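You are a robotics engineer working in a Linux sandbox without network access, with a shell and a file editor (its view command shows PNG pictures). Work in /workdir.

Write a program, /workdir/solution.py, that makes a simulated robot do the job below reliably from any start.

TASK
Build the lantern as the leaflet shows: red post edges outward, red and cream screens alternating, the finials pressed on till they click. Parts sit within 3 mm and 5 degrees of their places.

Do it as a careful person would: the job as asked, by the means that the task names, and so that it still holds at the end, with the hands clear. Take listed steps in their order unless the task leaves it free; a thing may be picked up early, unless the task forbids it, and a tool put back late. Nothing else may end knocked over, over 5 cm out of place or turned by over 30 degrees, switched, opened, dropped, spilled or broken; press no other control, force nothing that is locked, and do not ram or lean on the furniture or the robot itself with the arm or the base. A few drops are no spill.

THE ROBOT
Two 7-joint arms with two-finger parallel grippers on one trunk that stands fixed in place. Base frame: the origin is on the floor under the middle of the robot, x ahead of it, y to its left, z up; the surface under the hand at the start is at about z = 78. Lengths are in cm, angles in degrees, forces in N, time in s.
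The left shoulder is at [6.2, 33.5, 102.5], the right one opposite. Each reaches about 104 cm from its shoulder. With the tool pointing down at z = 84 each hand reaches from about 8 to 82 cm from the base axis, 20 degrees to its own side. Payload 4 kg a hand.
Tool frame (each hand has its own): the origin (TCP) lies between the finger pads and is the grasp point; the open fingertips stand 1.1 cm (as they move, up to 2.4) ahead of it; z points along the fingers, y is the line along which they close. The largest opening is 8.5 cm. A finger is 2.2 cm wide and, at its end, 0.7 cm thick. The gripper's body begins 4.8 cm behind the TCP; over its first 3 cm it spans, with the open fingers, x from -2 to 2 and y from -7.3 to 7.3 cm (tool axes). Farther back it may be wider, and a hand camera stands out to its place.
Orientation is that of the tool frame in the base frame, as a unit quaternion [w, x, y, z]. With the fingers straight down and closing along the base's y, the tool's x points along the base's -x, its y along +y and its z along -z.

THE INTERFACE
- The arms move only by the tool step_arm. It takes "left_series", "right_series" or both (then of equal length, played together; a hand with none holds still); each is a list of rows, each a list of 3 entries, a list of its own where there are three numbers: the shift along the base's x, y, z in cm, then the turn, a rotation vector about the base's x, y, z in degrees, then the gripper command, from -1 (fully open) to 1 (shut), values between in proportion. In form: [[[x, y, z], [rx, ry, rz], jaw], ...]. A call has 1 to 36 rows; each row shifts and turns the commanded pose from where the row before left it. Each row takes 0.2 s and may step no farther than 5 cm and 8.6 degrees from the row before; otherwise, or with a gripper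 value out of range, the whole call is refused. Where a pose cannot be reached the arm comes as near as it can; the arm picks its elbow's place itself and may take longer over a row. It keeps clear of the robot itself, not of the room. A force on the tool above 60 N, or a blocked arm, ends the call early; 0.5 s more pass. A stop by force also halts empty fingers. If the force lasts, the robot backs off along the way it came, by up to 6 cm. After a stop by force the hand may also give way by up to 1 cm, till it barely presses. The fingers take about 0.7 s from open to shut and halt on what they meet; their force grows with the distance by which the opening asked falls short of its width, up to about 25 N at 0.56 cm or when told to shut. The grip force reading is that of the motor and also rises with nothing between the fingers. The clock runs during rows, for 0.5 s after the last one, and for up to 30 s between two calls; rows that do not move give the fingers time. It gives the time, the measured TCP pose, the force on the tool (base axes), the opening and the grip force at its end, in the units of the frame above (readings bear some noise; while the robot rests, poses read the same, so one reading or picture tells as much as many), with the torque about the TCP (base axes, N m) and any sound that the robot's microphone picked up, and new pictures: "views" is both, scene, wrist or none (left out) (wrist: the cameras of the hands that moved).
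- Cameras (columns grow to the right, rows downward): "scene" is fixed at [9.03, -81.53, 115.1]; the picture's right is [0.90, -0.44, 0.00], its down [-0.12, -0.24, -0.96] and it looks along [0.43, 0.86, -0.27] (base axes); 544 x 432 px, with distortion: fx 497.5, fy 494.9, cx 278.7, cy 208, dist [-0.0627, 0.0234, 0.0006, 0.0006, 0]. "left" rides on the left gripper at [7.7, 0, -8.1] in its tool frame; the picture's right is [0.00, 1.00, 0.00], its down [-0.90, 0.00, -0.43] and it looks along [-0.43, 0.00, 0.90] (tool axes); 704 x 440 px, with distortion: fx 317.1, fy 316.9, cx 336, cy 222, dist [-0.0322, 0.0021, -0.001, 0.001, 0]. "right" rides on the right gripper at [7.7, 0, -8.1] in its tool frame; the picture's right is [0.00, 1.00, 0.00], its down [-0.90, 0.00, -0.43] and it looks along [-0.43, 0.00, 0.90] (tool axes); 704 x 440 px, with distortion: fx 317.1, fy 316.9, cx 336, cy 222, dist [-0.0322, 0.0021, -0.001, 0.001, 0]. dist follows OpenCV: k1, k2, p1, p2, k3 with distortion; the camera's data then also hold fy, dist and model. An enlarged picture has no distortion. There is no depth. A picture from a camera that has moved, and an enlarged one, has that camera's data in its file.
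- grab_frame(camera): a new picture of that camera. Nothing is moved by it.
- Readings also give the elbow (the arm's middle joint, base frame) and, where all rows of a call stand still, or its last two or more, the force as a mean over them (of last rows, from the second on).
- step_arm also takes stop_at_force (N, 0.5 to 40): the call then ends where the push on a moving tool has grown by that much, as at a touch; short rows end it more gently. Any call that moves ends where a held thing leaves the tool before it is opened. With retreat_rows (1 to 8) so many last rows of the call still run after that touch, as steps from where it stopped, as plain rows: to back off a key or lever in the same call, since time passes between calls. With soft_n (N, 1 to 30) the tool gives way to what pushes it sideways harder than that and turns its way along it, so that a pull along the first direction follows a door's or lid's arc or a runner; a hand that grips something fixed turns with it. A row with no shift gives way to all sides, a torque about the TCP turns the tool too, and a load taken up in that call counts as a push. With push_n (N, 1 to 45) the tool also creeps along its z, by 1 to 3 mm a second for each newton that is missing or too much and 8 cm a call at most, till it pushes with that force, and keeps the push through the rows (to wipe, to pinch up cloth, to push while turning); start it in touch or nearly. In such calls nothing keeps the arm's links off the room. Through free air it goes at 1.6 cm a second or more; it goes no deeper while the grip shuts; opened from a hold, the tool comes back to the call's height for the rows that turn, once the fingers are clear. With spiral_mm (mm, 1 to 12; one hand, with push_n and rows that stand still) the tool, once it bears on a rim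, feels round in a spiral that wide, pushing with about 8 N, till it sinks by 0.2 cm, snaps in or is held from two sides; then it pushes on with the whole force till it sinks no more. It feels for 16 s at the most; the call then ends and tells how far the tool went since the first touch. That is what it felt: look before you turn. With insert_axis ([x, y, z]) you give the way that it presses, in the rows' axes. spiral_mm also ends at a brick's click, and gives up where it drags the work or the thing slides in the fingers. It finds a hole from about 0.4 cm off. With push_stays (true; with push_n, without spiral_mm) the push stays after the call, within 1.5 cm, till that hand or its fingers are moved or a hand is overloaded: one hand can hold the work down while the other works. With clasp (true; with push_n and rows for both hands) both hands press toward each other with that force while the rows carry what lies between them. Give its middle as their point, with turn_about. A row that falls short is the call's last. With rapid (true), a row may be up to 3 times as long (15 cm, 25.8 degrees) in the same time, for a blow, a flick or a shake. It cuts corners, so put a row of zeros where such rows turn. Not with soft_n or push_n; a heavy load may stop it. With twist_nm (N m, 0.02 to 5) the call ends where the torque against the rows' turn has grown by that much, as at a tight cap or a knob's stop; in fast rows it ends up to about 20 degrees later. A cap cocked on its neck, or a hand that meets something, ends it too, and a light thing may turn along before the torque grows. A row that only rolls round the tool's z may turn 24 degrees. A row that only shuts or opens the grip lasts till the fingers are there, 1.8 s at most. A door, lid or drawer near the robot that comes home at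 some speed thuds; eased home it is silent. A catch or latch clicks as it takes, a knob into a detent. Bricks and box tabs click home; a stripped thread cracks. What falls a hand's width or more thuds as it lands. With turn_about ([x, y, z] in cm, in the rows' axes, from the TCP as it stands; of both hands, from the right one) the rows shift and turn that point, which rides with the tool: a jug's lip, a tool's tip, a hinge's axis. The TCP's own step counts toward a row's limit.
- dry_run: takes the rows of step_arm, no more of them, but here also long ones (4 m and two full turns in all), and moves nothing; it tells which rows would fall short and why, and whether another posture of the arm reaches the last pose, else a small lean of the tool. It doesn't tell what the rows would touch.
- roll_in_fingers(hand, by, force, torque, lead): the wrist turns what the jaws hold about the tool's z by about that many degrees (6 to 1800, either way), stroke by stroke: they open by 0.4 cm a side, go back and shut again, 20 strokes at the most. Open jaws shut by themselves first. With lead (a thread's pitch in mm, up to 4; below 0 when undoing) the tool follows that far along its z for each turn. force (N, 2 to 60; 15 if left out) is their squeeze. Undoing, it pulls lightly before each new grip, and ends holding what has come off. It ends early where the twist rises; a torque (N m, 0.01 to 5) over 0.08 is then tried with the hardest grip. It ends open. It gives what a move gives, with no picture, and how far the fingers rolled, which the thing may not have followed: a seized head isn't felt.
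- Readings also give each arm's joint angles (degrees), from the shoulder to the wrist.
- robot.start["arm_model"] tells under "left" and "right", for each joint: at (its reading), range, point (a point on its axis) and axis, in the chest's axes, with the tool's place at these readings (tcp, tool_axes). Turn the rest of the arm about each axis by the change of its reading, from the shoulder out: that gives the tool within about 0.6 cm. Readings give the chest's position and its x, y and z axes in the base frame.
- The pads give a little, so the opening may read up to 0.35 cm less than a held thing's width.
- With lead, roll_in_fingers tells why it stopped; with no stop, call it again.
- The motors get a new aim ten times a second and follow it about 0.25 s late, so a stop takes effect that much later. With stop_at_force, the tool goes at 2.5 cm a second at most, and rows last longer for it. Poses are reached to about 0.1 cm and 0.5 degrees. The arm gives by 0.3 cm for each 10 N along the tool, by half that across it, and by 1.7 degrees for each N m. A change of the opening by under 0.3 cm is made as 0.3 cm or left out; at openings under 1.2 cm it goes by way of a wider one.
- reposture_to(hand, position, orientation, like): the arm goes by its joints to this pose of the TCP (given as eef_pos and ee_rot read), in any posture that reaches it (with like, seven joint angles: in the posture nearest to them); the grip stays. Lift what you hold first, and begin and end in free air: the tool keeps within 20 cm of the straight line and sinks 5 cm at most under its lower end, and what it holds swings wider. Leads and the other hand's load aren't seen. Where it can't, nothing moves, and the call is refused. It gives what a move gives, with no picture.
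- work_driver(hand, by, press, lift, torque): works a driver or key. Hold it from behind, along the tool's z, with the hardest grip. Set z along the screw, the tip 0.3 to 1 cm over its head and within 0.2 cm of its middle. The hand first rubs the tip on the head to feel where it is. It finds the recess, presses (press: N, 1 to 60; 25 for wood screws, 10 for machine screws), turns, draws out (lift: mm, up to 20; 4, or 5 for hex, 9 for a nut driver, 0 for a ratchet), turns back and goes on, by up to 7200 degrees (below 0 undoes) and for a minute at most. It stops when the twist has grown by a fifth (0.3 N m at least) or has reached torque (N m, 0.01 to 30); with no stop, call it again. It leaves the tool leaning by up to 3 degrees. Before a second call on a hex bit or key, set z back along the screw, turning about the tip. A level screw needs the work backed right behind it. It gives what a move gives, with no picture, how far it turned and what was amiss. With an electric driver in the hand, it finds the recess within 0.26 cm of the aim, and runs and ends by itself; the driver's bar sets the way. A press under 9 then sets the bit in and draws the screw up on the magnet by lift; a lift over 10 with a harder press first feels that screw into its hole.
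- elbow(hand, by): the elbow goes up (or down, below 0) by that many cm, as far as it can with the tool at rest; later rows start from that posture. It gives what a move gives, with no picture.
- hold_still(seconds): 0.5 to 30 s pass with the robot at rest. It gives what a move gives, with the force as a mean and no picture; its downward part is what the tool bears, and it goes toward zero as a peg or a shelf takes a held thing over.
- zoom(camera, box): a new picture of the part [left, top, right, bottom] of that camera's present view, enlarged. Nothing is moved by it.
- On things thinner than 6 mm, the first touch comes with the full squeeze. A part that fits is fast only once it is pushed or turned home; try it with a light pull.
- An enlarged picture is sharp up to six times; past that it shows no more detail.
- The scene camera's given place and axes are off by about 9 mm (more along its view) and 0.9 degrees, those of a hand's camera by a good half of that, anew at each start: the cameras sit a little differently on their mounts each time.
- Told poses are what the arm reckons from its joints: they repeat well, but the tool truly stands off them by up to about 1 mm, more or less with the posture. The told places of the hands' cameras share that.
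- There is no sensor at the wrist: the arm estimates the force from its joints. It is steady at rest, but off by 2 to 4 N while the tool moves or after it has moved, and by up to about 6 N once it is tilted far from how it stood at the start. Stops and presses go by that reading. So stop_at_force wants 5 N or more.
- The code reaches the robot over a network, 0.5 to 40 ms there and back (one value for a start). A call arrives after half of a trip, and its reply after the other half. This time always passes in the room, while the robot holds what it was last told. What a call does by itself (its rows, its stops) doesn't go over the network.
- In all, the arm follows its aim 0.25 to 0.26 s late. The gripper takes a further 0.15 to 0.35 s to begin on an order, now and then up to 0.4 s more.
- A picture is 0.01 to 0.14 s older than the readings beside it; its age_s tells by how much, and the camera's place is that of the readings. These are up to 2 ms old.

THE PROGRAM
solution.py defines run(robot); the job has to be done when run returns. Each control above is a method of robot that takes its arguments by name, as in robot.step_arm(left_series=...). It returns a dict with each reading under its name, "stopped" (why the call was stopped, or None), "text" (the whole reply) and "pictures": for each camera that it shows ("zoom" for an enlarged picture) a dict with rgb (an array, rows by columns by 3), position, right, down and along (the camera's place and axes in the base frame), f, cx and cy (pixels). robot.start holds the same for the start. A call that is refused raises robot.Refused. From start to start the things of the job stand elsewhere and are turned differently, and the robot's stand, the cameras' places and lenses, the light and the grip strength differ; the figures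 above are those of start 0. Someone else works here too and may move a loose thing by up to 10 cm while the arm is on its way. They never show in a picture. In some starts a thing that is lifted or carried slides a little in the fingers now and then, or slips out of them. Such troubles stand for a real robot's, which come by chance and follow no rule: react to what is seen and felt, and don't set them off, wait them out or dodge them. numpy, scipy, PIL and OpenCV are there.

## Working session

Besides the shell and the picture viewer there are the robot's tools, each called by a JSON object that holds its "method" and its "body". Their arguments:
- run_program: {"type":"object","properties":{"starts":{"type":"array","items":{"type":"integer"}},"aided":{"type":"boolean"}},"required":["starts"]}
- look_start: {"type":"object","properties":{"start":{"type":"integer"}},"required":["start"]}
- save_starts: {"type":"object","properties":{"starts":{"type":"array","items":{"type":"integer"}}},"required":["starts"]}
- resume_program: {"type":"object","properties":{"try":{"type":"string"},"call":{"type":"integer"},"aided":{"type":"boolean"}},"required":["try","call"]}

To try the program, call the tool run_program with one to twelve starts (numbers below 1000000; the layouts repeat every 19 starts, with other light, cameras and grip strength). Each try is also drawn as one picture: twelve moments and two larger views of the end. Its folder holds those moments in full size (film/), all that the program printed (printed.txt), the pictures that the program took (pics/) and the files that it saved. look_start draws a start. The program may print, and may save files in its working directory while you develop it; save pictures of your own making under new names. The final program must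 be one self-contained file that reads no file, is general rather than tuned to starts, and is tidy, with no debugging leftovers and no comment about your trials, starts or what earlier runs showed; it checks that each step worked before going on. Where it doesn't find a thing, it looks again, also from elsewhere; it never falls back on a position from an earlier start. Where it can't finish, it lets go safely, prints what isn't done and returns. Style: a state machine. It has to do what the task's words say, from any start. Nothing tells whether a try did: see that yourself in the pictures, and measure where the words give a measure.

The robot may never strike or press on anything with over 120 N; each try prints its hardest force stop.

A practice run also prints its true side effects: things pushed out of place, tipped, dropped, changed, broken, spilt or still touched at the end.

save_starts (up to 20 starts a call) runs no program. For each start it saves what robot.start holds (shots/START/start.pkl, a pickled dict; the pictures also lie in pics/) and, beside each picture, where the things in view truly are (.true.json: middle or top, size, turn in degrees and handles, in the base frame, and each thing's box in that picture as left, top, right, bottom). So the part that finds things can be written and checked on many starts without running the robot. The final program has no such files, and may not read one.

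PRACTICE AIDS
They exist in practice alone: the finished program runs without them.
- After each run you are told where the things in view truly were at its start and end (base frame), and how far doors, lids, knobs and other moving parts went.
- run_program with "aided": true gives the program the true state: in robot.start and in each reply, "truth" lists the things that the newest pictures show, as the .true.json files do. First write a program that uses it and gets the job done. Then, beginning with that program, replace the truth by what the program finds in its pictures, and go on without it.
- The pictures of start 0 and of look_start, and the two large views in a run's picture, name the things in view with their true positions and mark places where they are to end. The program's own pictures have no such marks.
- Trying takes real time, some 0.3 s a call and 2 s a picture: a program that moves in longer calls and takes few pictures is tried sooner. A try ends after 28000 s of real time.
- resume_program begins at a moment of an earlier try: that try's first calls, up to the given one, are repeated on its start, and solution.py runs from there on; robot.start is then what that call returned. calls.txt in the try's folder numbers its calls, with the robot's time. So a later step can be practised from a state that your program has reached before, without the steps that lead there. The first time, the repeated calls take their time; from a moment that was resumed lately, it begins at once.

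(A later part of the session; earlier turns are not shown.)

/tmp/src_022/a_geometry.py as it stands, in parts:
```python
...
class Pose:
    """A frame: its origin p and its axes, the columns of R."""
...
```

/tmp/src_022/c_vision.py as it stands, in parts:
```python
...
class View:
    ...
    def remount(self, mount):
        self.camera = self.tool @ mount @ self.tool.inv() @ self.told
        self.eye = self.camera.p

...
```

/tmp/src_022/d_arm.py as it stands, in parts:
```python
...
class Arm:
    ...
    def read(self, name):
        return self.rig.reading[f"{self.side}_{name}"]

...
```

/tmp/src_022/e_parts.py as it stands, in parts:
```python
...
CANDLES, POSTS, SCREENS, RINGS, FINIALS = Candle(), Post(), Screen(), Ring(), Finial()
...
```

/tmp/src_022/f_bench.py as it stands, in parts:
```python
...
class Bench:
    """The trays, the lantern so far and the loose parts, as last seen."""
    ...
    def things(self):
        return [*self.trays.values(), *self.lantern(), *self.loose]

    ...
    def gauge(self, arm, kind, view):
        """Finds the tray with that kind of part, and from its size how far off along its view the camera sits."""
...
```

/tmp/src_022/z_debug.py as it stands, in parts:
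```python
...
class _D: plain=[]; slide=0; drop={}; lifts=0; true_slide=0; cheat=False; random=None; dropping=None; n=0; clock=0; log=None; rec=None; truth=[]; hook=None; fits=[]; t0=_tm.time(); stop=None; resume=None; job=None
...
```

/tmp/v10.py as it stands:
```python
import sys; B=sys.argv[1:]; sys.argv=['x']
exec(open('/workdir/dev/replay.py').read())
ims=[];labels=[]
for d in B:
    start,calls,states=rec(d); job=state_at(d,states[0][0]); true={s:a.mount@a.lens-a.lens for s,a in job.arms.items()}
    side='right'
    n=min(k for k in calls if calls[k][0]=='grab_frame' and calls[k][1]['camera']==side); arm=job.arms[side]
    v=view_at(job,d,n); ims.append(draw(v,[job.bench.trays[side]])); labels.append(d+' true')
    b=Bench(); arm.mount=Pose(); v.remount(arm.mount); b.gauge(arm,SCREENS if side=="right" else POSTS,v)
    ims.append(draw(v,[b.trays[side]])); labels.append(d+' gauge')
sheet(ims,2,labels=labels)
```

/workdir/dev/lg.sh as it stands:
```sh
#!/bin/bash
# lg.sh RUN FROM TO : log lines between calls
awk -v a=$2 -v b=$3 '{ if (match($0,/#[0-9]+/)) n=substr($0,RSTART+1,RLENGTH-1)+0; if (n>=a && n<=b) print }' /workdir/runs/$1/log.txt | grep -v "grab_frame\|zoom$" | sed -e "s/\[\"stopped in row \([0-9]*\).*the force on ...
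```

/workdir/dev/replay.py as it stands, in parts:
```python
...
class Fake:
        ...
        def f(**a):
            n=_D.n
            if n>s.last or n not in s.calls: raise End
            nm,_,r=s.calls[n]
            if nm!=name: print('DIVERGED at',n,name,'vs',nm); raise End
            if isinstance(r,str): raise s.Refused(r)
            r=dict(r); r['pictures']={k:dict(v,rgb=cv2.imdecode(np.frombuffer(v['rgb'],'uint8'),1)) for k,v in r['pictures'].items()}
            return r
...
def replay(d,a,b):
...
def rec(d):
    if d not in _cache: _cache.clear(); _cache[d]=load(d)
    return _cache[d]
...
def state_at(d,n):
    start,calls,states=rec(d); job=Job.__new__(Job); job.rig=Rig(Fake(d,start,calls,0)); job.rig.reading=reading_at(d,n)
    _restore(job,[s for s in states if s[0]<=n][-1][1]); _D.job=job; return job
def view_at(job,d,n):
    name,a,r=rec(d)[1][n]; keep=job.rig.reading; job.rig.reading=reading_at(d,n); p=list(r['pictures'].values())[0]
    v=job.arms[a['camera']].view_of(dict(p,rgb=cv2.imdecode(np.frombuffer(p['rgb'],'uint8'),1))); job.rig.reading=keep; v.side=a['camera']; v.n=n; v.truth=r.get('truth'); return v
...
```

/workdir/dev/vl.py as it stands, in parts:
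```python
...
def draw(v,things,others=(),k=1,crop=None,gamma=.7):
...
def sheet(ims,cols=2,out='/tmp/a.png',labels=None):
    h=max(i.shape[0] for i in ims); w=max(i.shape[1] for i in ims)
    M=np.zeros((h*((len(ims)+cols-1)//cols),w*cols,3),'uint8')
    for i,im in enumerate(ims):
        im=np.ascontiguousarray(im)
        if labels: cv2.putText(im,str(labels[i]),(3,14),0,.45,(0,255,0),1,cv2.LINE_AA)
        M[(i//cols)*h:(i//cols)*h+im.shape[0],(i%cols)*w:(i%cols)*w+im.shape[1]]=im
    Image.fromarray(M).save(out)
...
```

```bash
cd /workdir; cat src/z_debug.py
```

```text
# ---- dev only ----
import pickle as _pk, time as _tm, io as _io, base64 as _b64, traceback as _tb
np.set_printoptions(precision=2, suppress=True, linewidth=200)
class _D: plain=[]; slide=0; drop={}; lifts=0; true_slide=0; cheat=False; random=None; dropping=None; n=0; clock=0; log=None; rec=None; truth=[]; hook=None; fits=[]; t0=_tm.time(); stop=None; resume=None; job=None
def _log(*a):
    if _D.log is None: _D.log=open('log.txt','w')
    _D.log.write(' '.join(str(x) for x in a)+'\n'); _D.log.flush()
_SHAPES={k:v for k,v in list(globals().items()) if isinstance(v,(Shape,Kind))}
_NAME={id(v):k for k,v in _SHAPES.items()}
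def _nm(t): return _NAME.get(id(t.shape),'lantern')
def _ps(p): return '%s az%.0f ln%.1f'%(p.p, azimuth(p.axis) if p.lean>45 else p.yaw, p.lean)
class _P(_pk.Pickler):
    def persistent_id(s,o):
        if isinstance(o,(Shape,Kind)) and id(o) in _NAME: return _NAME[id(o)]
        if isinstance(o,Rig): return 'rig'
        if isinstance(o,View): return 'none'
        if isinstance(o,type) and globals().get(o.__name__) is o: return 'c:'+o.__name__
class _U(_pk.Unpickler):
    def persistent_load(s,k): return s.rig if k=='rig' else None if k=='none' else globals()[k[2:]] if k[:2]=='c:' else _SHAPES[k]
_call=Rig.call
def _rcall(self,name,**a):
    _D.n+=1
    try: r=_call(self,name,**a)
    except Setback as e:
        _log('  #%d'%_D.n,name,'REFUSED',e)
        if _D.rec: _pk.dump((name,a,str(e)),_D.rec); _D.rec.flush()
        raise
    if _D.rec:
        c=dict(r); c['pictures']={k:dict(v,rgb=cv2.imencode('.png',np.uint8(v['rgb']))[1].tobytes()) for k,v in (r.get('pictures') or {}).items()}
        _pk.dump((name,a,c),_D.rec); _D.rec.flush()
    if r.get('truth'): _D.truth=r['truth']
    if 'clock' in r:
        _D.clock=r['clock']; h=a.get('hand') or ('left' if 'left_series' in a else 'right')
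        ex=[l for l in r['text'].split('\n') if l and not l.startswith(('left_','right_','chest','clock','truth')) and 'joints allow' not in l]
        _log('  #%d t%.0f'%(_D.n,_D.clock),name[:4],h[0],len(a.get(h+'_series',[])),{k:v for k,v in a.items() if 'series' not in k and k in('stop_at_force','push_n','soft_n','spiral_mm')} or '',r[h+'_eef_pos'],'F',r[h+'_wrist_force'],'o',r[h+'_opening'],str(ex)[:260] if ex else '')
    elif name=='dry_run':
        if 'every row' not in r['text']: _log('  #%d dry'%_D.n,r['text'][:300])
    else: _log('  #%d'%_D.n,name)
    return r
Rig.call=_rcall
_best=best_fit
def best_fit(fits,keep=3):
    t,s=_best(fits,keep); _D.fits.append(round(s,2))
    if _D.hook: _D.hook(t,s,fits[0].views,fits[0].others)
    return t,s
def _err(t):
    key={'CANDLE':'candle','FINIAL':'finial','POST':'post','SCREEN':'screen','RING':'ring','BASE':'base'}.get(_nm(t))
    T=_D.truth.get('things',[]) if isinstance(_D.truth,dict) else _D.truth
    c=[a for a in T if key and key in a['name']]
    if not c: return ''
    m={'POST':t.pose@[-.13,0,6.25],'FINIAL':t.pose@[0,0,1.235]}.get(_nm(t),t.middle)
    a=min(c,key=lambda a:norm(np.array(a['centre'])-m))
    return 'ERR%s tyaw%s ttilt%s'%(m-a['centre'],a.get('yaw'),a.get('tilt'))
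def _wrap(cls,name,show):
    f=getattr(cls,name)
    def g(self,*a,**k):
        _D.fits=[]; r=f(self,*a,**k); _log('     ',name,_D.fits[-8:],show(self,r,a)); return r
    setattr(cls,name,g)
def _th(t): return 'None' if t is None else '%s %s %s'%(_nm(t),_ps(t.pose),_err(t))
_wrap(Bench,'identify',lambda s,r,a:_th(r))
_wrap(Bench,'confirm',lambda s,r,a:_th(r)+(' moved %s'%(r.pose.p-a[0].pose.p) if r else ''))
_wrap(Bench,'refit_base',lambda s,r,a:(r,_th(s.base)))
_wrap(Bench,'spot_base',lambda s,r,a:(r,s.base and _th(s.base)))
_wrap(Bench,'spot_tray',lambda s,r,a:(r,a[0] in s.trays and _th(s.trays[a[0]])))
_wrap(Bench,'gauge',lambda s,r,a:a[0].mount.p@a[0].gaze)
_wrap(Bench,'spot_ring',lambda s,r,a:[_th(t) for t in s.parts(RINGS)])
_wrap(Bench,'spot_racked',lambda s,r,a:[(t.colour,round(t.pose.yaw)) for t in s.loose if t.shape is a[0].shape])
_wrap(Bench,'calibrate',lambda s,r,a:('mount',a[0].mount@a[0].lens-a[0].lens,rotvec_of(a[0].mount.R),'wood',a[0].wood))
_wrap(Job,'withdraw',lambda s,r,a:'MISS %d sunk %.2f falls %s'%(s.seat.misses,s.sunk,{round(k,2):round(v,2) for k,v in s.falls.items()}))
_wrap(Job,'lower',lambda s,r,a:'h %.2f foot %s'%(r,(s.arm.held.pose.p-s.bench.seated(s.seat).pose.p)[:2]))
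_wrap(Bench,'pinned',lambda s,r,a:r.p-s.seated(a[0]).pose.p)
_wrap(Bench,'is_seated',lambda s,r,a:(a[0].name,r))
_wrap(Arm,'see_load',lambda s,r,a:(_th(s.held),'fall %.2f'%r,'slid',s.load.pose@(_D.job.grasp.tool@[0,0,fingertip(s.width)-1])-[0,0,fingertip(s.width)-1],rotvec_of(s.load.pose.R@_D.job.grasp.tool.R)))
def _state(st):
    name=st.name.lower(); f=getattr(Job,name)
    def g(self):
        if _D.stop and _D.stop(self,st): _D.stop=None; _log('STOP'); return State.DONE
        if _D.clock>2500 and st is not State.FINISH: _log('TIMECAP'); return State.FINISH
        extra=''
        if st is State.TAKE: extra='%s tool %s fingers %s cost %.1f direct %s'%(_th(self.part),(self.part.pose@self.grasp.tool).p,(self.part.pose@self.grasp.tool).axis,self.grasp.cost,self.grasp.direct)
        _log('== %s #%d t%.0f real%.0f'%(st.name,_D.n,_D.clock,_tm.time()-_D.t0),self.seat and '%s@%.0f'%(self.seat.name,self.seat.pose.yaw) or '',extra)
        if _D.rec and st in (State.NEXT,State.CARRY,State.PRESS,State.RECOVER):
            b=_io.BytesIO(); _P(b).dump((st.name,self.__dict__)); _pk.dump(('state',_D.n,b.getvalue()),_D.rec)
        try: return f(self)
        except Setback as e: _log('!! SETBACK',e); raise
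        except Exception: _log(_tb.format_exc()); raise
    setattr(Job,name,g)
for _s in State:
    if _s is not State.DONE: _state(_s)
_set_gap=Arm.set_gap
_take=Job.take
def _inj_take(self):
    if _D.random is None: _D.random=np.random.default_rng(int(abs(self.bench.base.pose.p[0])*1000))
    R=_D.random; g=self.grasp; k=KIND_OF[self.part.shape]; s=R.uniform(.8,g.sag-.4) if g.sag and R.random()<_D.slide else 0
    def gap(arm,w):
        if w==0 and s:
            part=min(self.bench.loose,key=lambda t:norm(t.middle-self.part.middle)); d=s*part.pose.axis
            arm.move(arm.pose.shifted(d)); part.pose=part.pose.shifted(d); _log('     INJECT slide %.2f'%s)
        return _set_gap(arm,w)
    Arm.set_gap=gap
    try: r=_take(self)
    finally: Arm.set_gap=_set_gap
    if s: self.arm.move(self.arm.pose.raised(s))
    _D.true_slide=s; c=_D.drop.get(k.name)
    if c:
        c[0]-=1
        if c[0]==0: c.pop(0); _D.dropping=R.choice([0,0,0,1,2,3,R.integers(4,16)]); _log('     INJECT drop at row',_D.dropping)
    return r
Job.take=_inj_take
_rows=Arm.rows
def _inj_rows(self,start,poses):
    rows,end=_rows(self,start,poses)
    import sys
    if _D.dropping is not None and self.load and sys._getframe(1).f_code.co_name=='follow' and len(rows)>6:
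        k=min(_D.dropping,len(rows)-5); _D.dropping=None
        for row in rows[k:k+3]: row[2]=1-2*(self.width+1.0)/OPEN
    return rows,end
Arm.rows=_inj_rows
_align=Job.align
def _inj_align(self):
    r=_align(self); _log('     TRUE SLIDE %.2f'%_D.true_slide)
    return r
Job.align=_inj_align
def _restore(job,blob):
    u=_U(_io.BytesIO(blob)); u.rig=job.rig; name,d=u.load(); job.__dict__.update(d); return State[name]
def run(robot):
    if list(robot.start.get('left_eef_pos',[]))[:2] in _D.plain: _D.slide=0
    _D.rec=open('rec.pkl','wb'); c=dict(robot.start); c['pictures']={k:{a:b for a,b in v.items() if a!='rgb'} for k,v in (c.get('pictures') or {}).items()}; _pk.dump(c,_D.rec)
    if _D.resume:
        job=Job.__new__(Job); job.rig=Rig(robot); _D.n,reading,blob=_pk.loads(_b64.b64decode(_D.resume)); _pk.dump(('resume',_D.n,(reading,blob)),_D.rec)
        if 'left_eef_pos' not in job.rig.reading: job.rig.reading=reading
        st=_restore(job,blob); first=Job.survey
        def once(self): Job.survey=first; return st
        Job.survey=once
    else: job=Job(robot)
    _D.job=job; job.run()
```

```bash
cd /workdir; for d in runs/022_*; do echo $d; grep -h "calibrate \|gauge\|spot_tray" $d/log.txt | head -8 | sed -e 's/array//g' -e 's/np\.//g' | cut -c1-150 | grep -v "spot_tray" ; grep -h "spot_tray" $d/log.txt | head -4 | awk '{printf "%s ", $2}'; grep -h -m2 "refit_base" $d/log.txt | sed 's/.*ERR/ERR/' | cut -c1-25 | tr '\n' ' '; echo; done
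```

```text
runs/022_start21
      gauge [0.89] 0.8923794375311911
      gauge [0.96] 0.9245840592326537
      calibrate [0.8, 0.87, 0.86, 0.79, 0.87, 0.84] ('mount', ([0.03, 0.39, 0.89]), ([-0.35, -0.18, -0.18]), 'wood', ([134.51, 114.14,  60.64], dtype=
      calibrate [0.76, 0.46, 0.75, 0.43, 0.79, 0.47, 0.82, 0.53] ('mount', ([-0.36, -0.28,  0.69]), ([0.13, 0.37, 0.16]), 'wood', ([140.51, 124.84,  7
[0.87] [0.87] [0.93] [0.92] ERR[ 0.1  -0.02  0.05] ty ERR[ 0.   -0.01  0.05] ty 
runs/022_start23
      gauge [0.92] 0.5839118861629035
      gauge [0.93] -1.1494987814257818
      calibrate [0.77, 0.83, 0.88, 0.79, 0.87, 0.81] ('mount', ([-0.09,  0.45,  0.59]), ([-0.09, -0.02, -0.07]), 'wood', ([129.94, 114.28,  62.01], dt
      calibrate [0.77, 0.46, 0.74, 0.48, 0.77, 0.45, 0.72, 0.44] ('mount', ([ 0.57,  0.13, -1.22]), ([-0.41,  0.48, -0.09]), 'wood', ([141.07, 124.13,
[0.88] [0.88] [0.91] [0.91] ERR[ 0.1  -0.1   0.05] ty ERR[-0.05  0.09  0.05] ty 
runs/022_start25
      gauge [0.8] 1.2531929018129921
      gauge [0.86] -0.6726668608497448
      calibrate [0.8, 0.89, 0.8, 0.83, 0.79, 0.77] ('mount', ([-0.45, -0.03,  1.29]), ([0.44, 0.69, 0.  ]), 'wood', ([147.08, 128.86,  71.62], dtype=f
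      calibrate [0.79, 0.46, 0.81, 0.49, 0.8, 0.54, 0.8, 0.52] ('mount', ([-0.01,  0.01, -0.77]), ([-0.26,  0.39,  0.04]), 'wood', ([141.37, 124.81,  
[0.89] [0.89] [0.89] [0.9] ERR[ 0.48 -0.21  0.05] ty ERR[0.1  0.08 0.05] tyaw- 
runs/022_start30
      gauge [0.94] 0.42991167513201195
      gauge [0.95] 0.4817377911351166
      calibrate [0.82, 0.88, 0.84, 0.79, 0.79, 0.86] ('mount', ([0.03, 0.53, 0.13]), ([-0.13,  0.34, -0.31]), 'wood', ([130.08, 116.78,  68.48], dtype
      calibrate [0.72, 0.42, 0.73, 0.5, 0.75, 0.45, 0.75, 0.46] ('mount', ([-0.25, -0.66,  0.42]), ([-0.25, -0.35,  0.29]), 'wood', ([141.75, 129.37, 
[0.85] [0.84] [0.91] [0.92] ERR[0.08 0.06 0.05] tyaw- ERR[0.16 0.19 0.05] tyaw- 
runs/022_start31
      gauge [0.89] 0.5051692446539788
      gauge [0.94] 0.4892444673969333
      calibrate [0.81, 0.85, 0.83, 0.78, 0.82, 0.82] ('mount', ([-0.53,  0.09,  0.12]), ([-0.38, -0.15, -0.03]), 'wood', ([126.83, 112.11,  60.12], dt
      calibrate [0.78, 0.47, 0.79, 0.45, 0.79, 0.47, 0.8, 0.49] ('mount', ([-0.26, -0.11,  0.4 ]), ([-0.78,  0.26,  0.08]), 'wood', ([143.68, 127.89, 
[0.85] [0.85] [0.93] [0.93] ERR[ 0.28 -0.14  0.05] ty ERR[0.14 0.03 0.05] tyaw- 
runs/022_start32
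      gauge [0.96] -0.5117336822681986
      gauge [0.98] 0.2095993339001344
      calibrate [0.73, 0.85, 0.82, 0.77, 0.82, 0.8] ('mount', ([ 0.57,  0.09, -0.43]), ([-0.23, -0.13, -0.05]), 'wood', ([135.83, 123.38,  68.7 ], dty
      calibrate [0.74, 0.42, 0.79, 0.5, 0.77, 0.47, 0.77, 0.5] ('mount', ([-0.44,  0.2 , -0.02]), ([-0.71, -0.1 , -0.12]), 'wood', ([147.23, 130.29,  
[0.86] [0.86] [0.57] [0.87] ERR[-0.18 -0.12  0.05] ty ERR[-0.    0.08  0.05] ty 
runs/022_start33
      gauge [0.88] 1.2087540344429752
      gauge [0.95] 1.2434932441810957
      calibrate [0.75, 0.84, 0.86, 0.8, 0.82, 0.8] ('mount', ([-0.4 , -0.01,  1.14]), ([0.19, 0.32, 0.18]), 'wood', ([141.59, 122.33,  64.51], dtype=f
      calibrate [0.79, 0.46, 0.76, 0.43, 0.79, 0.48, 0.81, 0.5] ('mount', ([-0.14,  0.11,  1.11]), ([ 0.03,  0.11, -0.1 ]), 'wood', ([148.61, 133.08, 
[0.89] [0.89] [0.92] [0.92] ERR[ 0.03 -0.13  0.05] ty ERR[0.17 0.09 0.05] tyaw- 
runs/022_start34
      gauge [0.88] 0.36798614123766754
      gauge [0.94] 0.6879946832012565
      calibrate [0.8, 0.83, 0.88, 0.76, 0.86, 0.77] ('mount', ([-0.7 ,  0.12,  0.18]), ([ 0.23, -0.05, -0.08]), 'wood', ([126.1 , 101.14,  50.85], dty
      calibrate [0.74, 0.43, 0.77, 0.43, 0.78, 0.46, 0.78, 0.45] ('mount', ([-0.37, -0.18,  0.5 ]), ([-0.45,  0.25,  0.01]), 'wood', ([159.91, 157.11,
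[0.86] [0.87] [0.91] [0.91] ERR[-0.24  0.04  0.05] ty ERR[-0.04  0.28  0.05] ty 
runs/022_start35
      gauge [0.81] -1.0876889302212889
      gauge [0.95] 0.46506477486545394
      calibrate [0.67, 0.7, 0.52, 0.57, 0.61, 0.59] ('mount', ([ 0.22, -0.14, -0.73]), ([-0.22, -0.1 ,  0.14]), 'wood', ([126.22, 108.83,  60.23], dty
      calibrate [0.74, 0.45, 0.78, 0.48, 0.77, 0.46, 0.8, 0.48] ('mount', ([-0.71,  0.28,  0.25]), ([ 0.07,  0.06, -0.14]), 'wood', ([150.13, 136.79, 
[0.63] [0.63] [0.9] [0.9] ERR[-0.31 -0.14  0.05] ty ERR[0.29 0.16 0.05] tyaw- 
runs/022_start36
      gauge [0.76] 0.4332711493446023
      gauge [0.96] -0.6654757813525156
      calibrate [0.81, 0.81, 0.85, 0.76, 0.86, 0.81] ('mount', ([-0.27, -0.69,  0.46]), ([-0.36, -0.48,  0.4 ]), 'wood', ([119.4 , 104.93,  57.97], dt
      calibrate [0.79, 0.52, 0.76, 0.46, 0.78, 0.53, 0.81, 0.53] ('mount', ([ 0.69, -0.15, -0.76]), ([0.02, 1.09, 0.07]), 'wood', ([142.42, 123.58,  7
[0.88] [0.88] [0.54] [0.85] ERR[ 0.14 -0.18  0.05] ty ERR[ 0.06 -0.    0.05] ty 
runs/022_start37
      gauge [0.83] -0.4305521656374708
      gauge [0.96] 0.6745240820909706
      calibrate [0.76, 0.86, 0.83, 0.73, 0.83, 0.78] ('mount', ([ 0.27,  0.05, -0.58]), ([0.16, 0.12, 0.  ]), 'wood', ([118.08, 107.05,  60.24], dtype
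      calibrate [0.73, 0.43, 0.74, 0.47, 0.75, 0.47, 0.74, 0.45] ('mount', ([-0.56,  0.15,  0.51]), ([-0.26,  0.4 , -0.07]), 'wood', ([133.39, 117.95,
[0.92] [0.92] [0.92] [0.92] ERR[-0.36 -0.1   0.05] ty ERR[0.04 0.03 0.05] tyaw1 
runs/022_start38
      gauge [0.9] -0.18866023416985309
      gauge [0.91] 0.10948446971584357
      calibrate [0.82, 0.87, 0.9, 0.82, 0.89, 0.89] ('mount', ([-0.28,  0.3 , -0.22]), ([ 0.08, -0.32, -0.07]), 'wood', ([117.59, 106.95,  59.85], dty
      calibrate [0.73, 0.41, 0.65, 0.41, 0.73, 0.4, 0.68, 0.41] ('mount', ([-0.16,  0.09, -0.32]), ([ 0.09,  0.75, -0.1 ]), 'wood', ([139.52, 126.77, 
[0.88] [0.88] [0.93] [0.93] ERR[ 0.11 -0.06  0.05] ty ERR[-0.07  0.14  0.05] ty 
```

```bash
cd /workdir; cat > /tmp/v11.py <<'EOF'
import sys; B=sys.argv[1:]; sys.argv=['x']
exec(open('/workdir/dev/replay.py').read())
ims=[];labels=[]
d=B[0]
start,calls,states=rec(d); job=state_at(d,states[0][0])
for n in eval(B[1]):
    v=view_at(job,d,n); b=job.bench
    ims.append(draw(v,b.things(),b.things())); labels.append('%s #%d'%(d,n))
sheet(ims,2,labels=labels)
EOF
rm -f /tmp/a.png; python3 /tmp/v11.py 022_start35 "[13,16,19,22,27,30,33,36]"
```

```text
(no output)
```

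View /tmp/a.png

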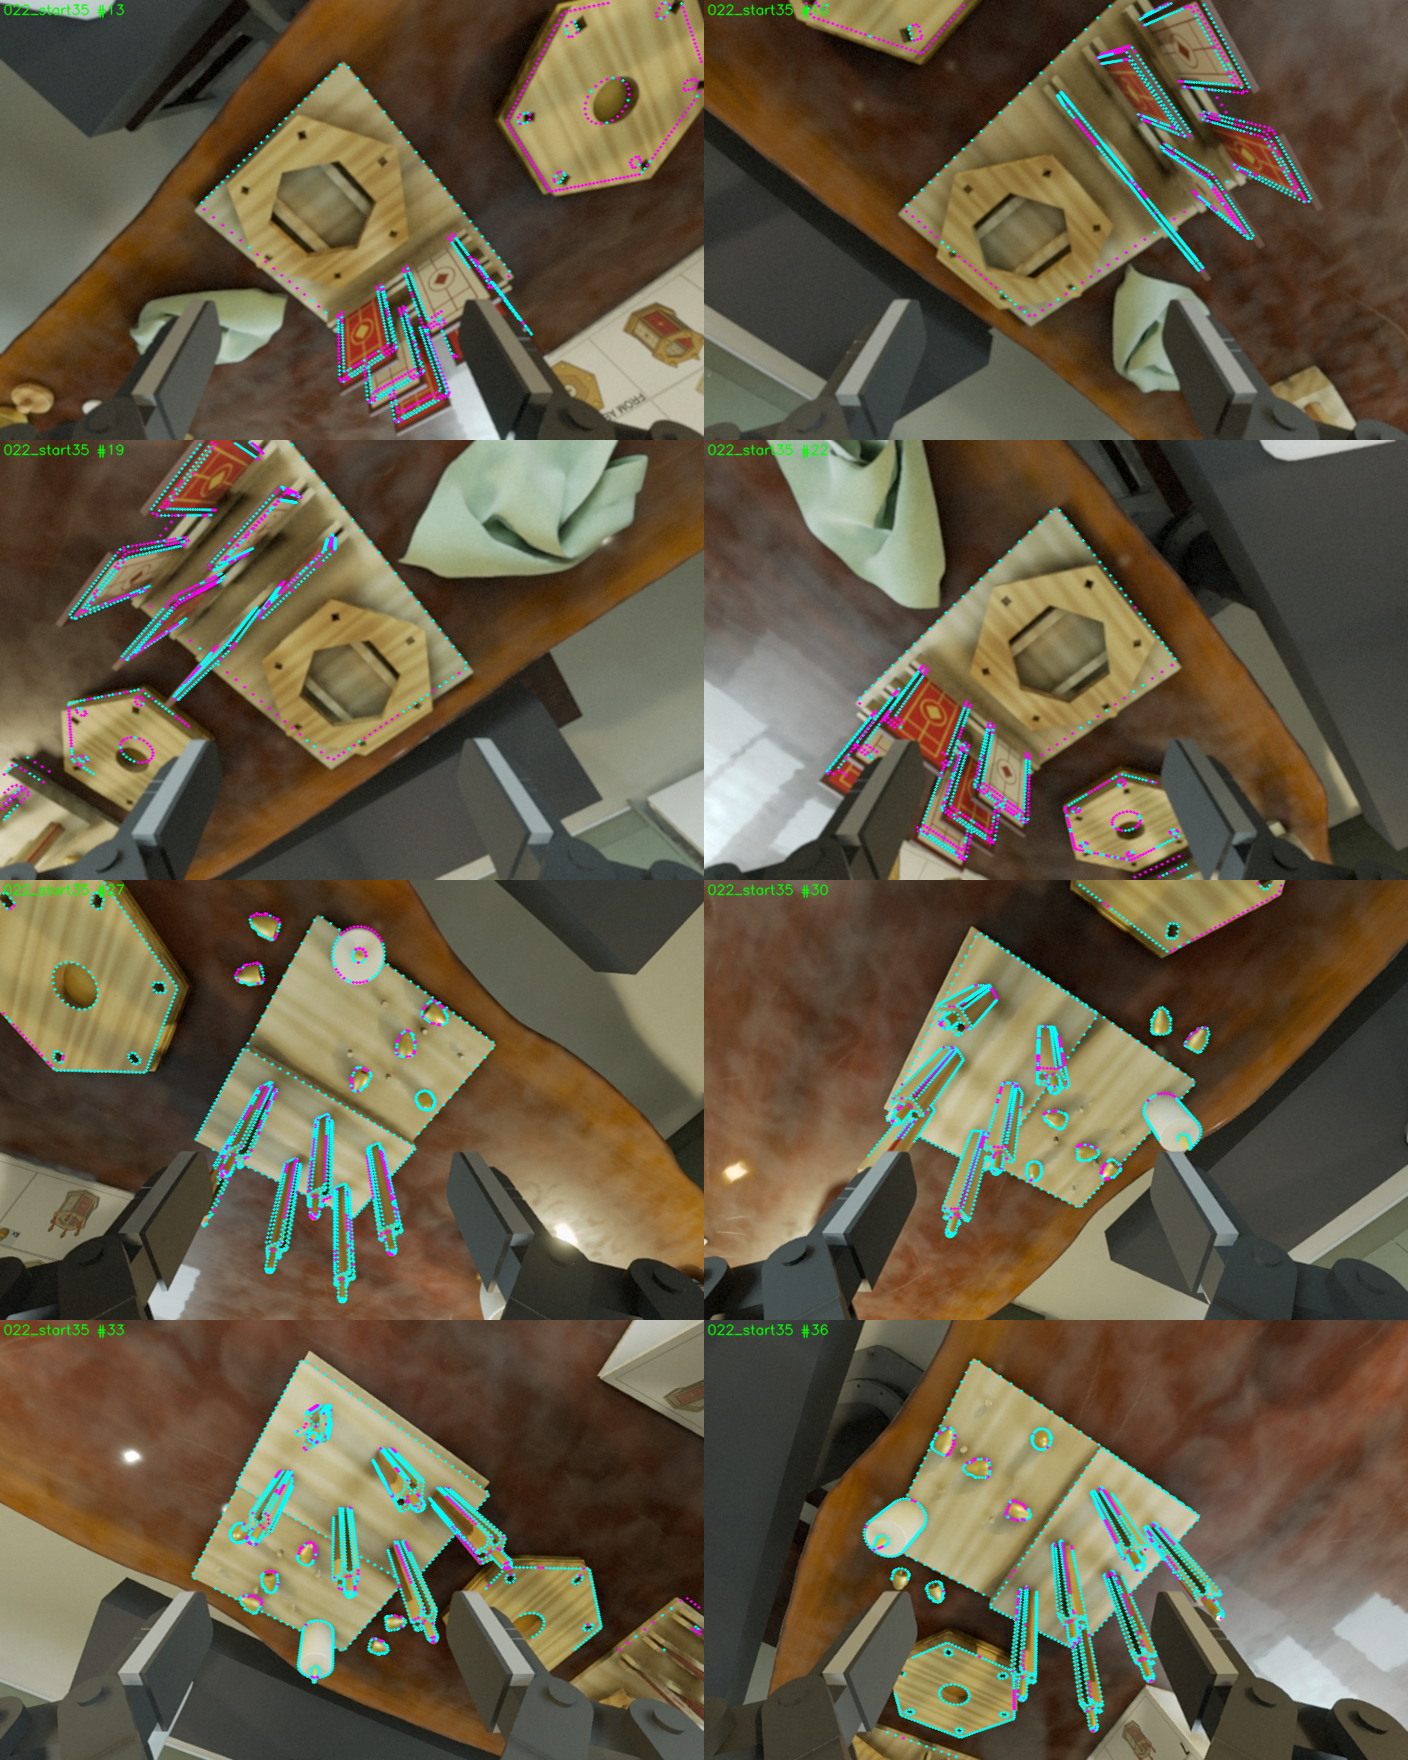

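```bash
cd /workdir; cat > /tmp/v9.py <<'EOF'
import sys; B=sys.argv[1:]; sys.argv=['x']
exec(open('/workdir/dev/replay.py').read())
import time
ds=[d for d in sorted(os.listdir('/workdir/runs')) if d[:3] in B[1].split(',')]
for d in ds[int(B[0])::2]:
    start,calls,states=rec(d); job=state_at(d,states[0][0]); true={s:a.mount@a.lens-a.lens for s,a in job.arms.items()}; out=''
    for side in ('right','left'):
        arm=job.arms[side]; out+=' | %s cal %5.2f '%(side,true[side]@arm.gaze)
        for n in [k for k in sorted(calls) if calls[k][0]=='grab_frame' and calls[k][1]['camera']==side][:5]:
            v=view_at(job,d,n); b=Bench(); arm.mount=Pose(); v.remount(arm.mount); b.gauge(arm,SCREENS if side=="right" else POSTS,v)
            out+=' %5.2f(%.2f)'%(arm.mount.p@arm.gaze,_D.fits[0])
    print(d,out)
EOF
(python3 /tmp/v9.py 0 022 > /tmp/o0 2>&1 & python3 /tmp/v9.py 1 022 > /tmp/o1 2>&1; wait); cat /tmp/o0 /tmp/o1; sed -i 's/b.gauge(arm,v)/b.gauge(arm,SCREENS,v)/' /tmp/v10.py; rm -f /tmp/a.png; python3 /tmp/v10.py 022_start35
```

```text
022_start21  | right cal  0.79   0.89(0.89)  0.79(0.97)  0.84(0.84)  0.79(0.84)  1.01(0.99) | left cal  0.78   0.92(0.96)  0.00(0.49)  0.88(0.95)  0.89(0.93)  0.91(0.93)
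022_start25  | right cal  1.36   1.25(0.80)  1.76(0.96)  1.75(0.81)  1.73(0.74)  1.64(0.98) | left cal -0.69  -0.67(0.86) -0.71(0.99) -0.68(0.87) -0.81(0.94) -0.68(0.96)
022_start31  | right cal  0.34   0.51(0.89)  0.18(0.97)  0.03(0.88)  0.06(0.64)  0.04(0.85) | left cal  0.47   0.49(0.94)  0.53(0.95)  0.48(0.93)  0.46(0.93)  0.59(0.95)
022_start33  | right cal  1.21   1.21(0.88)  1.31(0.95)  1.36(0.80)  1.25(0.87)  1.39(0.97) | left cal  1.07   1.24(0.95)  1.25(0.95)  1.30(0.92)  1.32(0.91)  1.26(0.95)
022_start35  | right cal -0.75  -1.09(0.81)  0.99(0.96)  0.93(0.65)  1.12(0.65)  0.91(0.94) | left cal  0.53   0.47(0.95)  0.31(0.95)  0.31(0.90)  0.27(0.90)  0.34(0.92)
022_start37  | right cal -0.64  -0.43(0.83) -0.63(0.97) -0.52(0.65)  0.00(0.60) -0.62(0.94) | left cal  0.70   0.67(0.96)  0.69(0.95)  0.73(0.93)  0.63(0.91)  0.73(0.94)
022_start23  | right cal  0.57   0.58(0.92)  0.56(0.97)  0.60(0.84)  0.56(0.83)  0.73(0.99) | left cal -1.35  -1.15(0.93) -1.13(0.95) -1.20(0.93) -1.21(0.91) -1.18(0.93)
022_start30  | right cal  0.11   0.43(0.94)  0.26(0.87)  0.13(0.81)  0.33(0.85)  0.21(0.96) | left cal  0.48   0.48(0.95)  0.28(0.96)  0.43(0.94)  0.31(0.93)  0.33(0.97)
022_start32  | right cal -0.64  -0.51(0.96) -0.53(0.88) -0.62(0.82) -0.36(0.69) -0.65(0.97) | left cal  0.17   0.21(0.98) -0.09(0.95) -0.11(0.80) -0.10(0.89) -0.09(0.92)
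022_start34  | right cal  0.46   0.37(0.88)  0.29(0.97)  0.23(0.70)  0.24(0.84)  0.17(0.97) | left cal  0.61   0.69(0.94)  0.69(0.94)  0.72(0.87)  0.60(0.91)  0.64(0.95)
022_start36  | right cal  0.53   0.43(0.76)  0.13(0.97)  0.42(0.74)  0.23(0.84)  0.33(0.96) | left cal -0.98  -0.67(0.96) -0.53(0.96) -0.35(0.89) -0.37(0.92) -0.25(0.86)
022_start38  | right cal -0.08  -0.19(0.90) -0.28(0.98) -0.18(0.81) -0.27(0.80) -0.39(0.97) | left cal -0.22   0.11(0.91) -0.02(0.96) -0.11(0.92) -0.08(0.92) -0.00(0.93)
```

View /tmp/a.png

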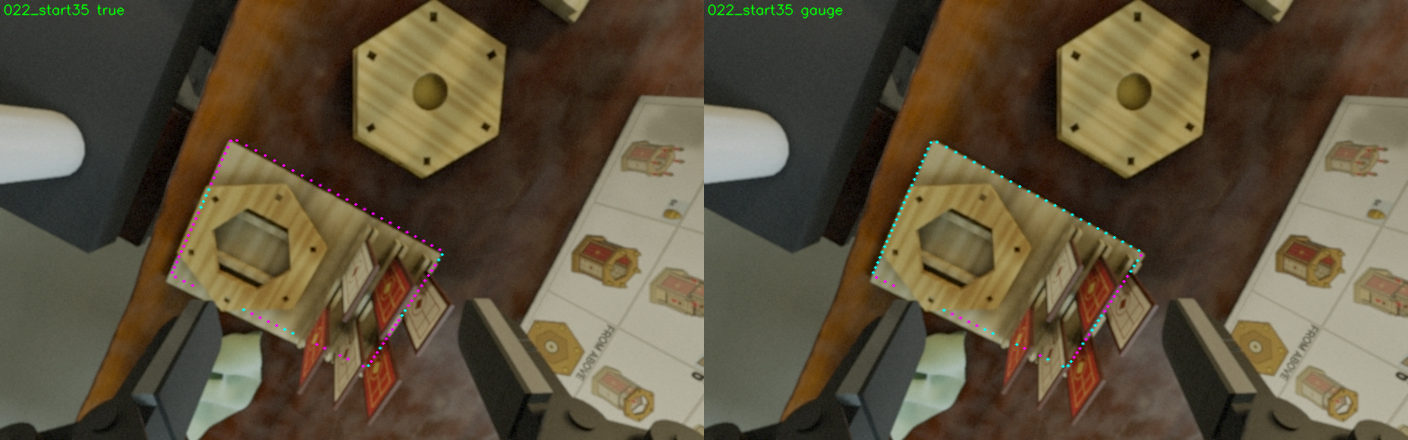

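```bash
cd /workdir; grep -n "see_load\|MISS" runs/022_start35/log.txt | tail -22 | sed -e 's/array//g' -e 's/np\.//g' | cut -c1-200 | head -12; dev/lg.sh 022_start31 305 345 220
```

```text
741:      withdraw [] MISS 11 sunk -1.00 falls {float64(0.0): 0.1, float64(1.5): 0.1}
748:      see_load [0.66] ('POST [44.1   4.8  87.36] az121 ln0.4 ERR[-0.19 -0.19  1.01] tyaw121.0 ttilt0', 'fall -1.00', 'slid', ([ 0.34, -0.05, -0.99]), ([-0.26, -0.01,  0.09]))
760:      withdraw [] MISS 12 sunk -1.00 falls {float64(0.01): 0.1, float64(1.51): 0.1}
767:      see_load [0.67] ('POST [44.15  4.76 87.39] az121 ln0.2 ERR[-0.2  -0.17  1.04] tyaw121.0 ttilt0', 'fall -1.00', 'slid', ([ 0.33, -0.06, -1.  ]), ([-0.23, -0.01,  0.05]))
777:      withdraw [] MISS 13 sunk -1.00 falls {float64(0.11): 0.1}
784:      see_load [0.7] ('POST [44.09  4.83 87.35] az121 ln0.3 ERR[-0.17 -0.27  1.  ] tyaw121.0 ttilt0', 'fall -1.00', 'slid', ([ 0.41, -0.06, -1.  ]), ([ 0.07,  0.  , -0.02]))
796:      withdraw [] MISS 14 sunk -1.00 falls {float64(0.01): 0.1, float64(1.51): 0.1}
803:      see_load [0.68] ('POST [44.07  4.93 87.43] az121 ln0.3 ERR[-0.25 -0.21  0.98] tyaw121.0 ttilt1', 'fall -1.00', 'slid', ([ 0.46, -0.05, -1.  ]), ([-0.1 ,  0.  ,  0.01]))
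815:      withdraw [] MISS 15 sunk -1.00 falls {float64(0.0): 0.1, float64(1.5): 0.1}
822:      see_load [0.68] ('POST [44.14  4.96 87.38] az121 ln0.4 ERR[-0.26 -0.19  1.03] tyaw121.0 ttilt1', 'fall -1.00', 'slid', ([ 0.42, -0.04, -0.99]), ([-0.25, -0.  ,  0.04]))
832:      withdraw [] MISS 16 sunk -1.00 falls {float64(0.1): 0.1}
839:      see_load [0.67] ('POST [44.17  4.84 87.42] az122 ln0.2 ERR[-0.29 -0.27  0.97] tyaw121.0 ttilt1', 'fall -1.00', 'slid', ([ 0.5 , -0.06, -1.  ]), ([-0.17, -0.  ,  0.01]))
      confirm [0.92] SCREEN [ 52.01 -19.92  78.8 ] az-0 ln0.2 ERR[0.13 0.09 0.  ] tyaw-90.0 ttilt0 moved [ 0.08  0.13 -0.  ]
  #306 t475 step r 4  [52.05, -19.94, 93.67] F [-0.3, 1.0, 0.9] o 1.68 
  #307 t479 step r 10 f8.0 [52.02, -19.91, 87.99] F [0.3, 3.1, 0.5] o 1.68 
  #308 t480 step r 1  [51.99, -19.91, 88.0] F [-0.6, 3.5, 0.9] o 0.41 
  #309 t482 step r 6 f25 [51.99, -19.93, 90.99] F [-0.2, 1.8, -0.5] o 0.41 
== CARRY #309 t482 real775 cream screen@-30 
  #311 t486 step r 18  [50.04, -2.83, 109.41] F [0.3, 1.8, 0.1] o 0.41 
== ALIGN #311 t486 real781 cream screen@-30 
      see_load [0.78] ('SCREEN [ 49.82  -2.93 100.21] az-2 ln0.3 ERR[-0.26 -0.03  0.01] tyaw-92.0 ttilt0', 'fall 0.00', 'slid', ([-0.1 , -0.18, -0.01]), ([-0.  , -0.  ,  0.27]))
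      refit_base [0.62, 0.63] (True, 'BASE [43.17 -1.36 80.7 ] az28 ln0.0 ERR[0.17 0.04 0.05] tyaw-91.0 ttilt0')
     TRUE SLIDE 0.00
== INSERT #314 t486 real786 cream screen@-30 
  #315 t489 step r 2  [50.3, -1.45, 109.35] F [-0.5, 1.6, 0.1] o 0.41 
  #316 t492 step r 9 f8.0 [50.3, -1.46, 104.67] F [-0.7, 1.0, 0.3] o 0.41 
      lower [] h 14.77 foot [-0.02 -0.02]
  #317 t497 step r 25 f6.0 [50.38, -1.47, 101.9] F [1.3, 1.4, 0.9] o 0.41 STOP23
      lower [] h 12.00 foot [ 0.08 -0.01]
  #318 t499 step r 5 f30 [50.35, -1.48, 104.85] F [0.8, 1.5, -0.2] o 0.41 
      withdraw [] MISS 1 sunk 0.00 falls {float64(0.0): float64(0.0)}
== CARRY #318 t499 real803 cream screen@-30 
  #320 t502 step r 10  [50.12, -2.61, 109.41] F [0.8, 1.8, 1.2] o 0.41 
== ALIGN #320 t502 real806 cream screen@-30 
      see_load [0.73] ('SCREEN [ 49.97  -2.69 100.21] az-1 ln0.2 ERR[-0.25  0.03 -0.09] tyaw-91.0 ttilt0', 'fall 0.00', 'slid', ([-0.06, -0.18, -0.01]), ([0.  , 0.  , 0.19]))
      refit_base [0.64] (True, 'BASE [43.16 -1.34 80.7 ] az28 ln0.0 ERR[0.16 0.06 0.05] tyaw-91.0 ttilt0')
     TRUE SLIDE 0.00
== INSERT #323 t502 real810 cream screen@-30 
  #324 t504 step r 2  [50.16, -1.47, 109.33] F [0.0, 0.8, 0.3] o 0.41 
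  #325 t507 step r 9 f8.0 [50.19, -1.5, 104.63] F [-0.1, 1.6, 0.5] o 0.41 
      lower [] h 14.73 foot [-0.04 -0.04]
  #326 t512 step r 25 f6.0 [50.25, -1.42, 101.89] F [0.8, 3.3, 1.3] o 0.41 STOP23
      lower [] h 11.99 foot [0.02 0.04]
  #327 t514 step r 5 f30 [50.22, -1.49, 104.79] F [1.1, 1.5, 1.9] o 0.41 
      withdraw [] MISS 2 sunk 0.00 falls {float64(-0.01): float64(0.0)}
== CARRY #327 t514 real822 cream screen@-30 
  #329 t517 step r 10  [50.15, -2.7, 109.41] F [0.0, 0.7, 1.4] o 0.41 
== ALIGN #329 t517 real825 cream screen@-30 
      see_load [0.78] ('SCREEN [ 49.94  -2.72 100.22] az-2 ln0.2 ERR[-0.26  0.06  0.02] tyaw-92.0 ttilt0', 'fall -0.01', 'slid', ([-0.06, -0.2 , -0.02]), ([0.08, 0.  , 0.25]))
      refit_base [0.63] (True, 'BASE [43.15 -1.34 80.7 ] az28 ln0.0 ERR[0.15 0.06 0.05] tyaw-91.0 ttilt0')
     TRUE SLIDE 0.00
== INSERT #332 t517 real829 cream screen@-30 
  #333 t519 step r 2  [50.16, -1.45, 109.41] F [-0.2, 0.2, 0.9] o 0.41 
  #334 t522 step r 9 f8.0 [50.22, -1.45, 104.63] F [-1.2, 1.3, 1.2] o 0.41 
      lower [] h 14.74 foot [-0.08  0.07]
  #335 t527 step r 25 f6.0 [50.24, -1.41, 101.9] F [0.2, 1.4, 2.0] o 0.41 STOP23
      lower [] h 12.01 foot [-0.03  0.09]
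  #336 t529 step r 5 f30 [50.23, -1.51, 104.83] F [0.2, 1.1, -0.8] o 0.41 
      withdraw [] MISS 3 sunk -0.01 falls {float64(0.0): float64(0.0)}
== CARRY #336 t529 real843 cream screen@-30 
  #338 t531 step r 10  [50.25, -2.77, 109.36] F [1.1, 3.1, -0.2] o 0.41 
== ALIGN #338 t531 real846 cream screen@-30 
      see_load [0.75] ('SCREEN [ 50.07  -2.79 100.16] az-1 ln0.1 ERR[-0.23  0.   -0.04] tyaw-91.0 ttilt0', 'fall 0.00', 'slid', ([-0.04, -0.17, -0.01]), ([-0.05, -0.  ,  0.27]))
      refit_base [0.63] (True, 'BASE [43.2  -1.36 80.7 ] az28 ln0.0 ERR[0.2  0.04 0.05] tyaw-91.0 ttilt0')
     TRUE SLIDE 0.00
== INSERT #341 t531 real850 cream screen@-30 
  #342 t533 step r 2  [50.27, -1.7, 109.4] F [-0.6, 1.7, -0.1] o 0.41 
  #343 t536 step r 9 f8.0 [50.31, -1.66, 104.6] F [-0.7, 2.7, 1.4] o 0.41 
      lower [] h 14.70 foot [ 0.02 -0.15]
  #344 t541 step r 25 f6.0 [50.36, -1.59, 101.89] F [0.4, 1.8, 0.7] o 0.41 STOP23
      lower [] h 11.99 foot [ 0.07 -0.08]
  #345 t543 step r 5 f30 [50.36, -1.75, 104.84] F [0.7, 0.1, 1.0] o 0.41 
      withdraw [] MISS 4 sunk 0.00 falls {float64(-0.01): float64(0.0)}
== CARRY #345 t543 real864 cream screen@-30 
```

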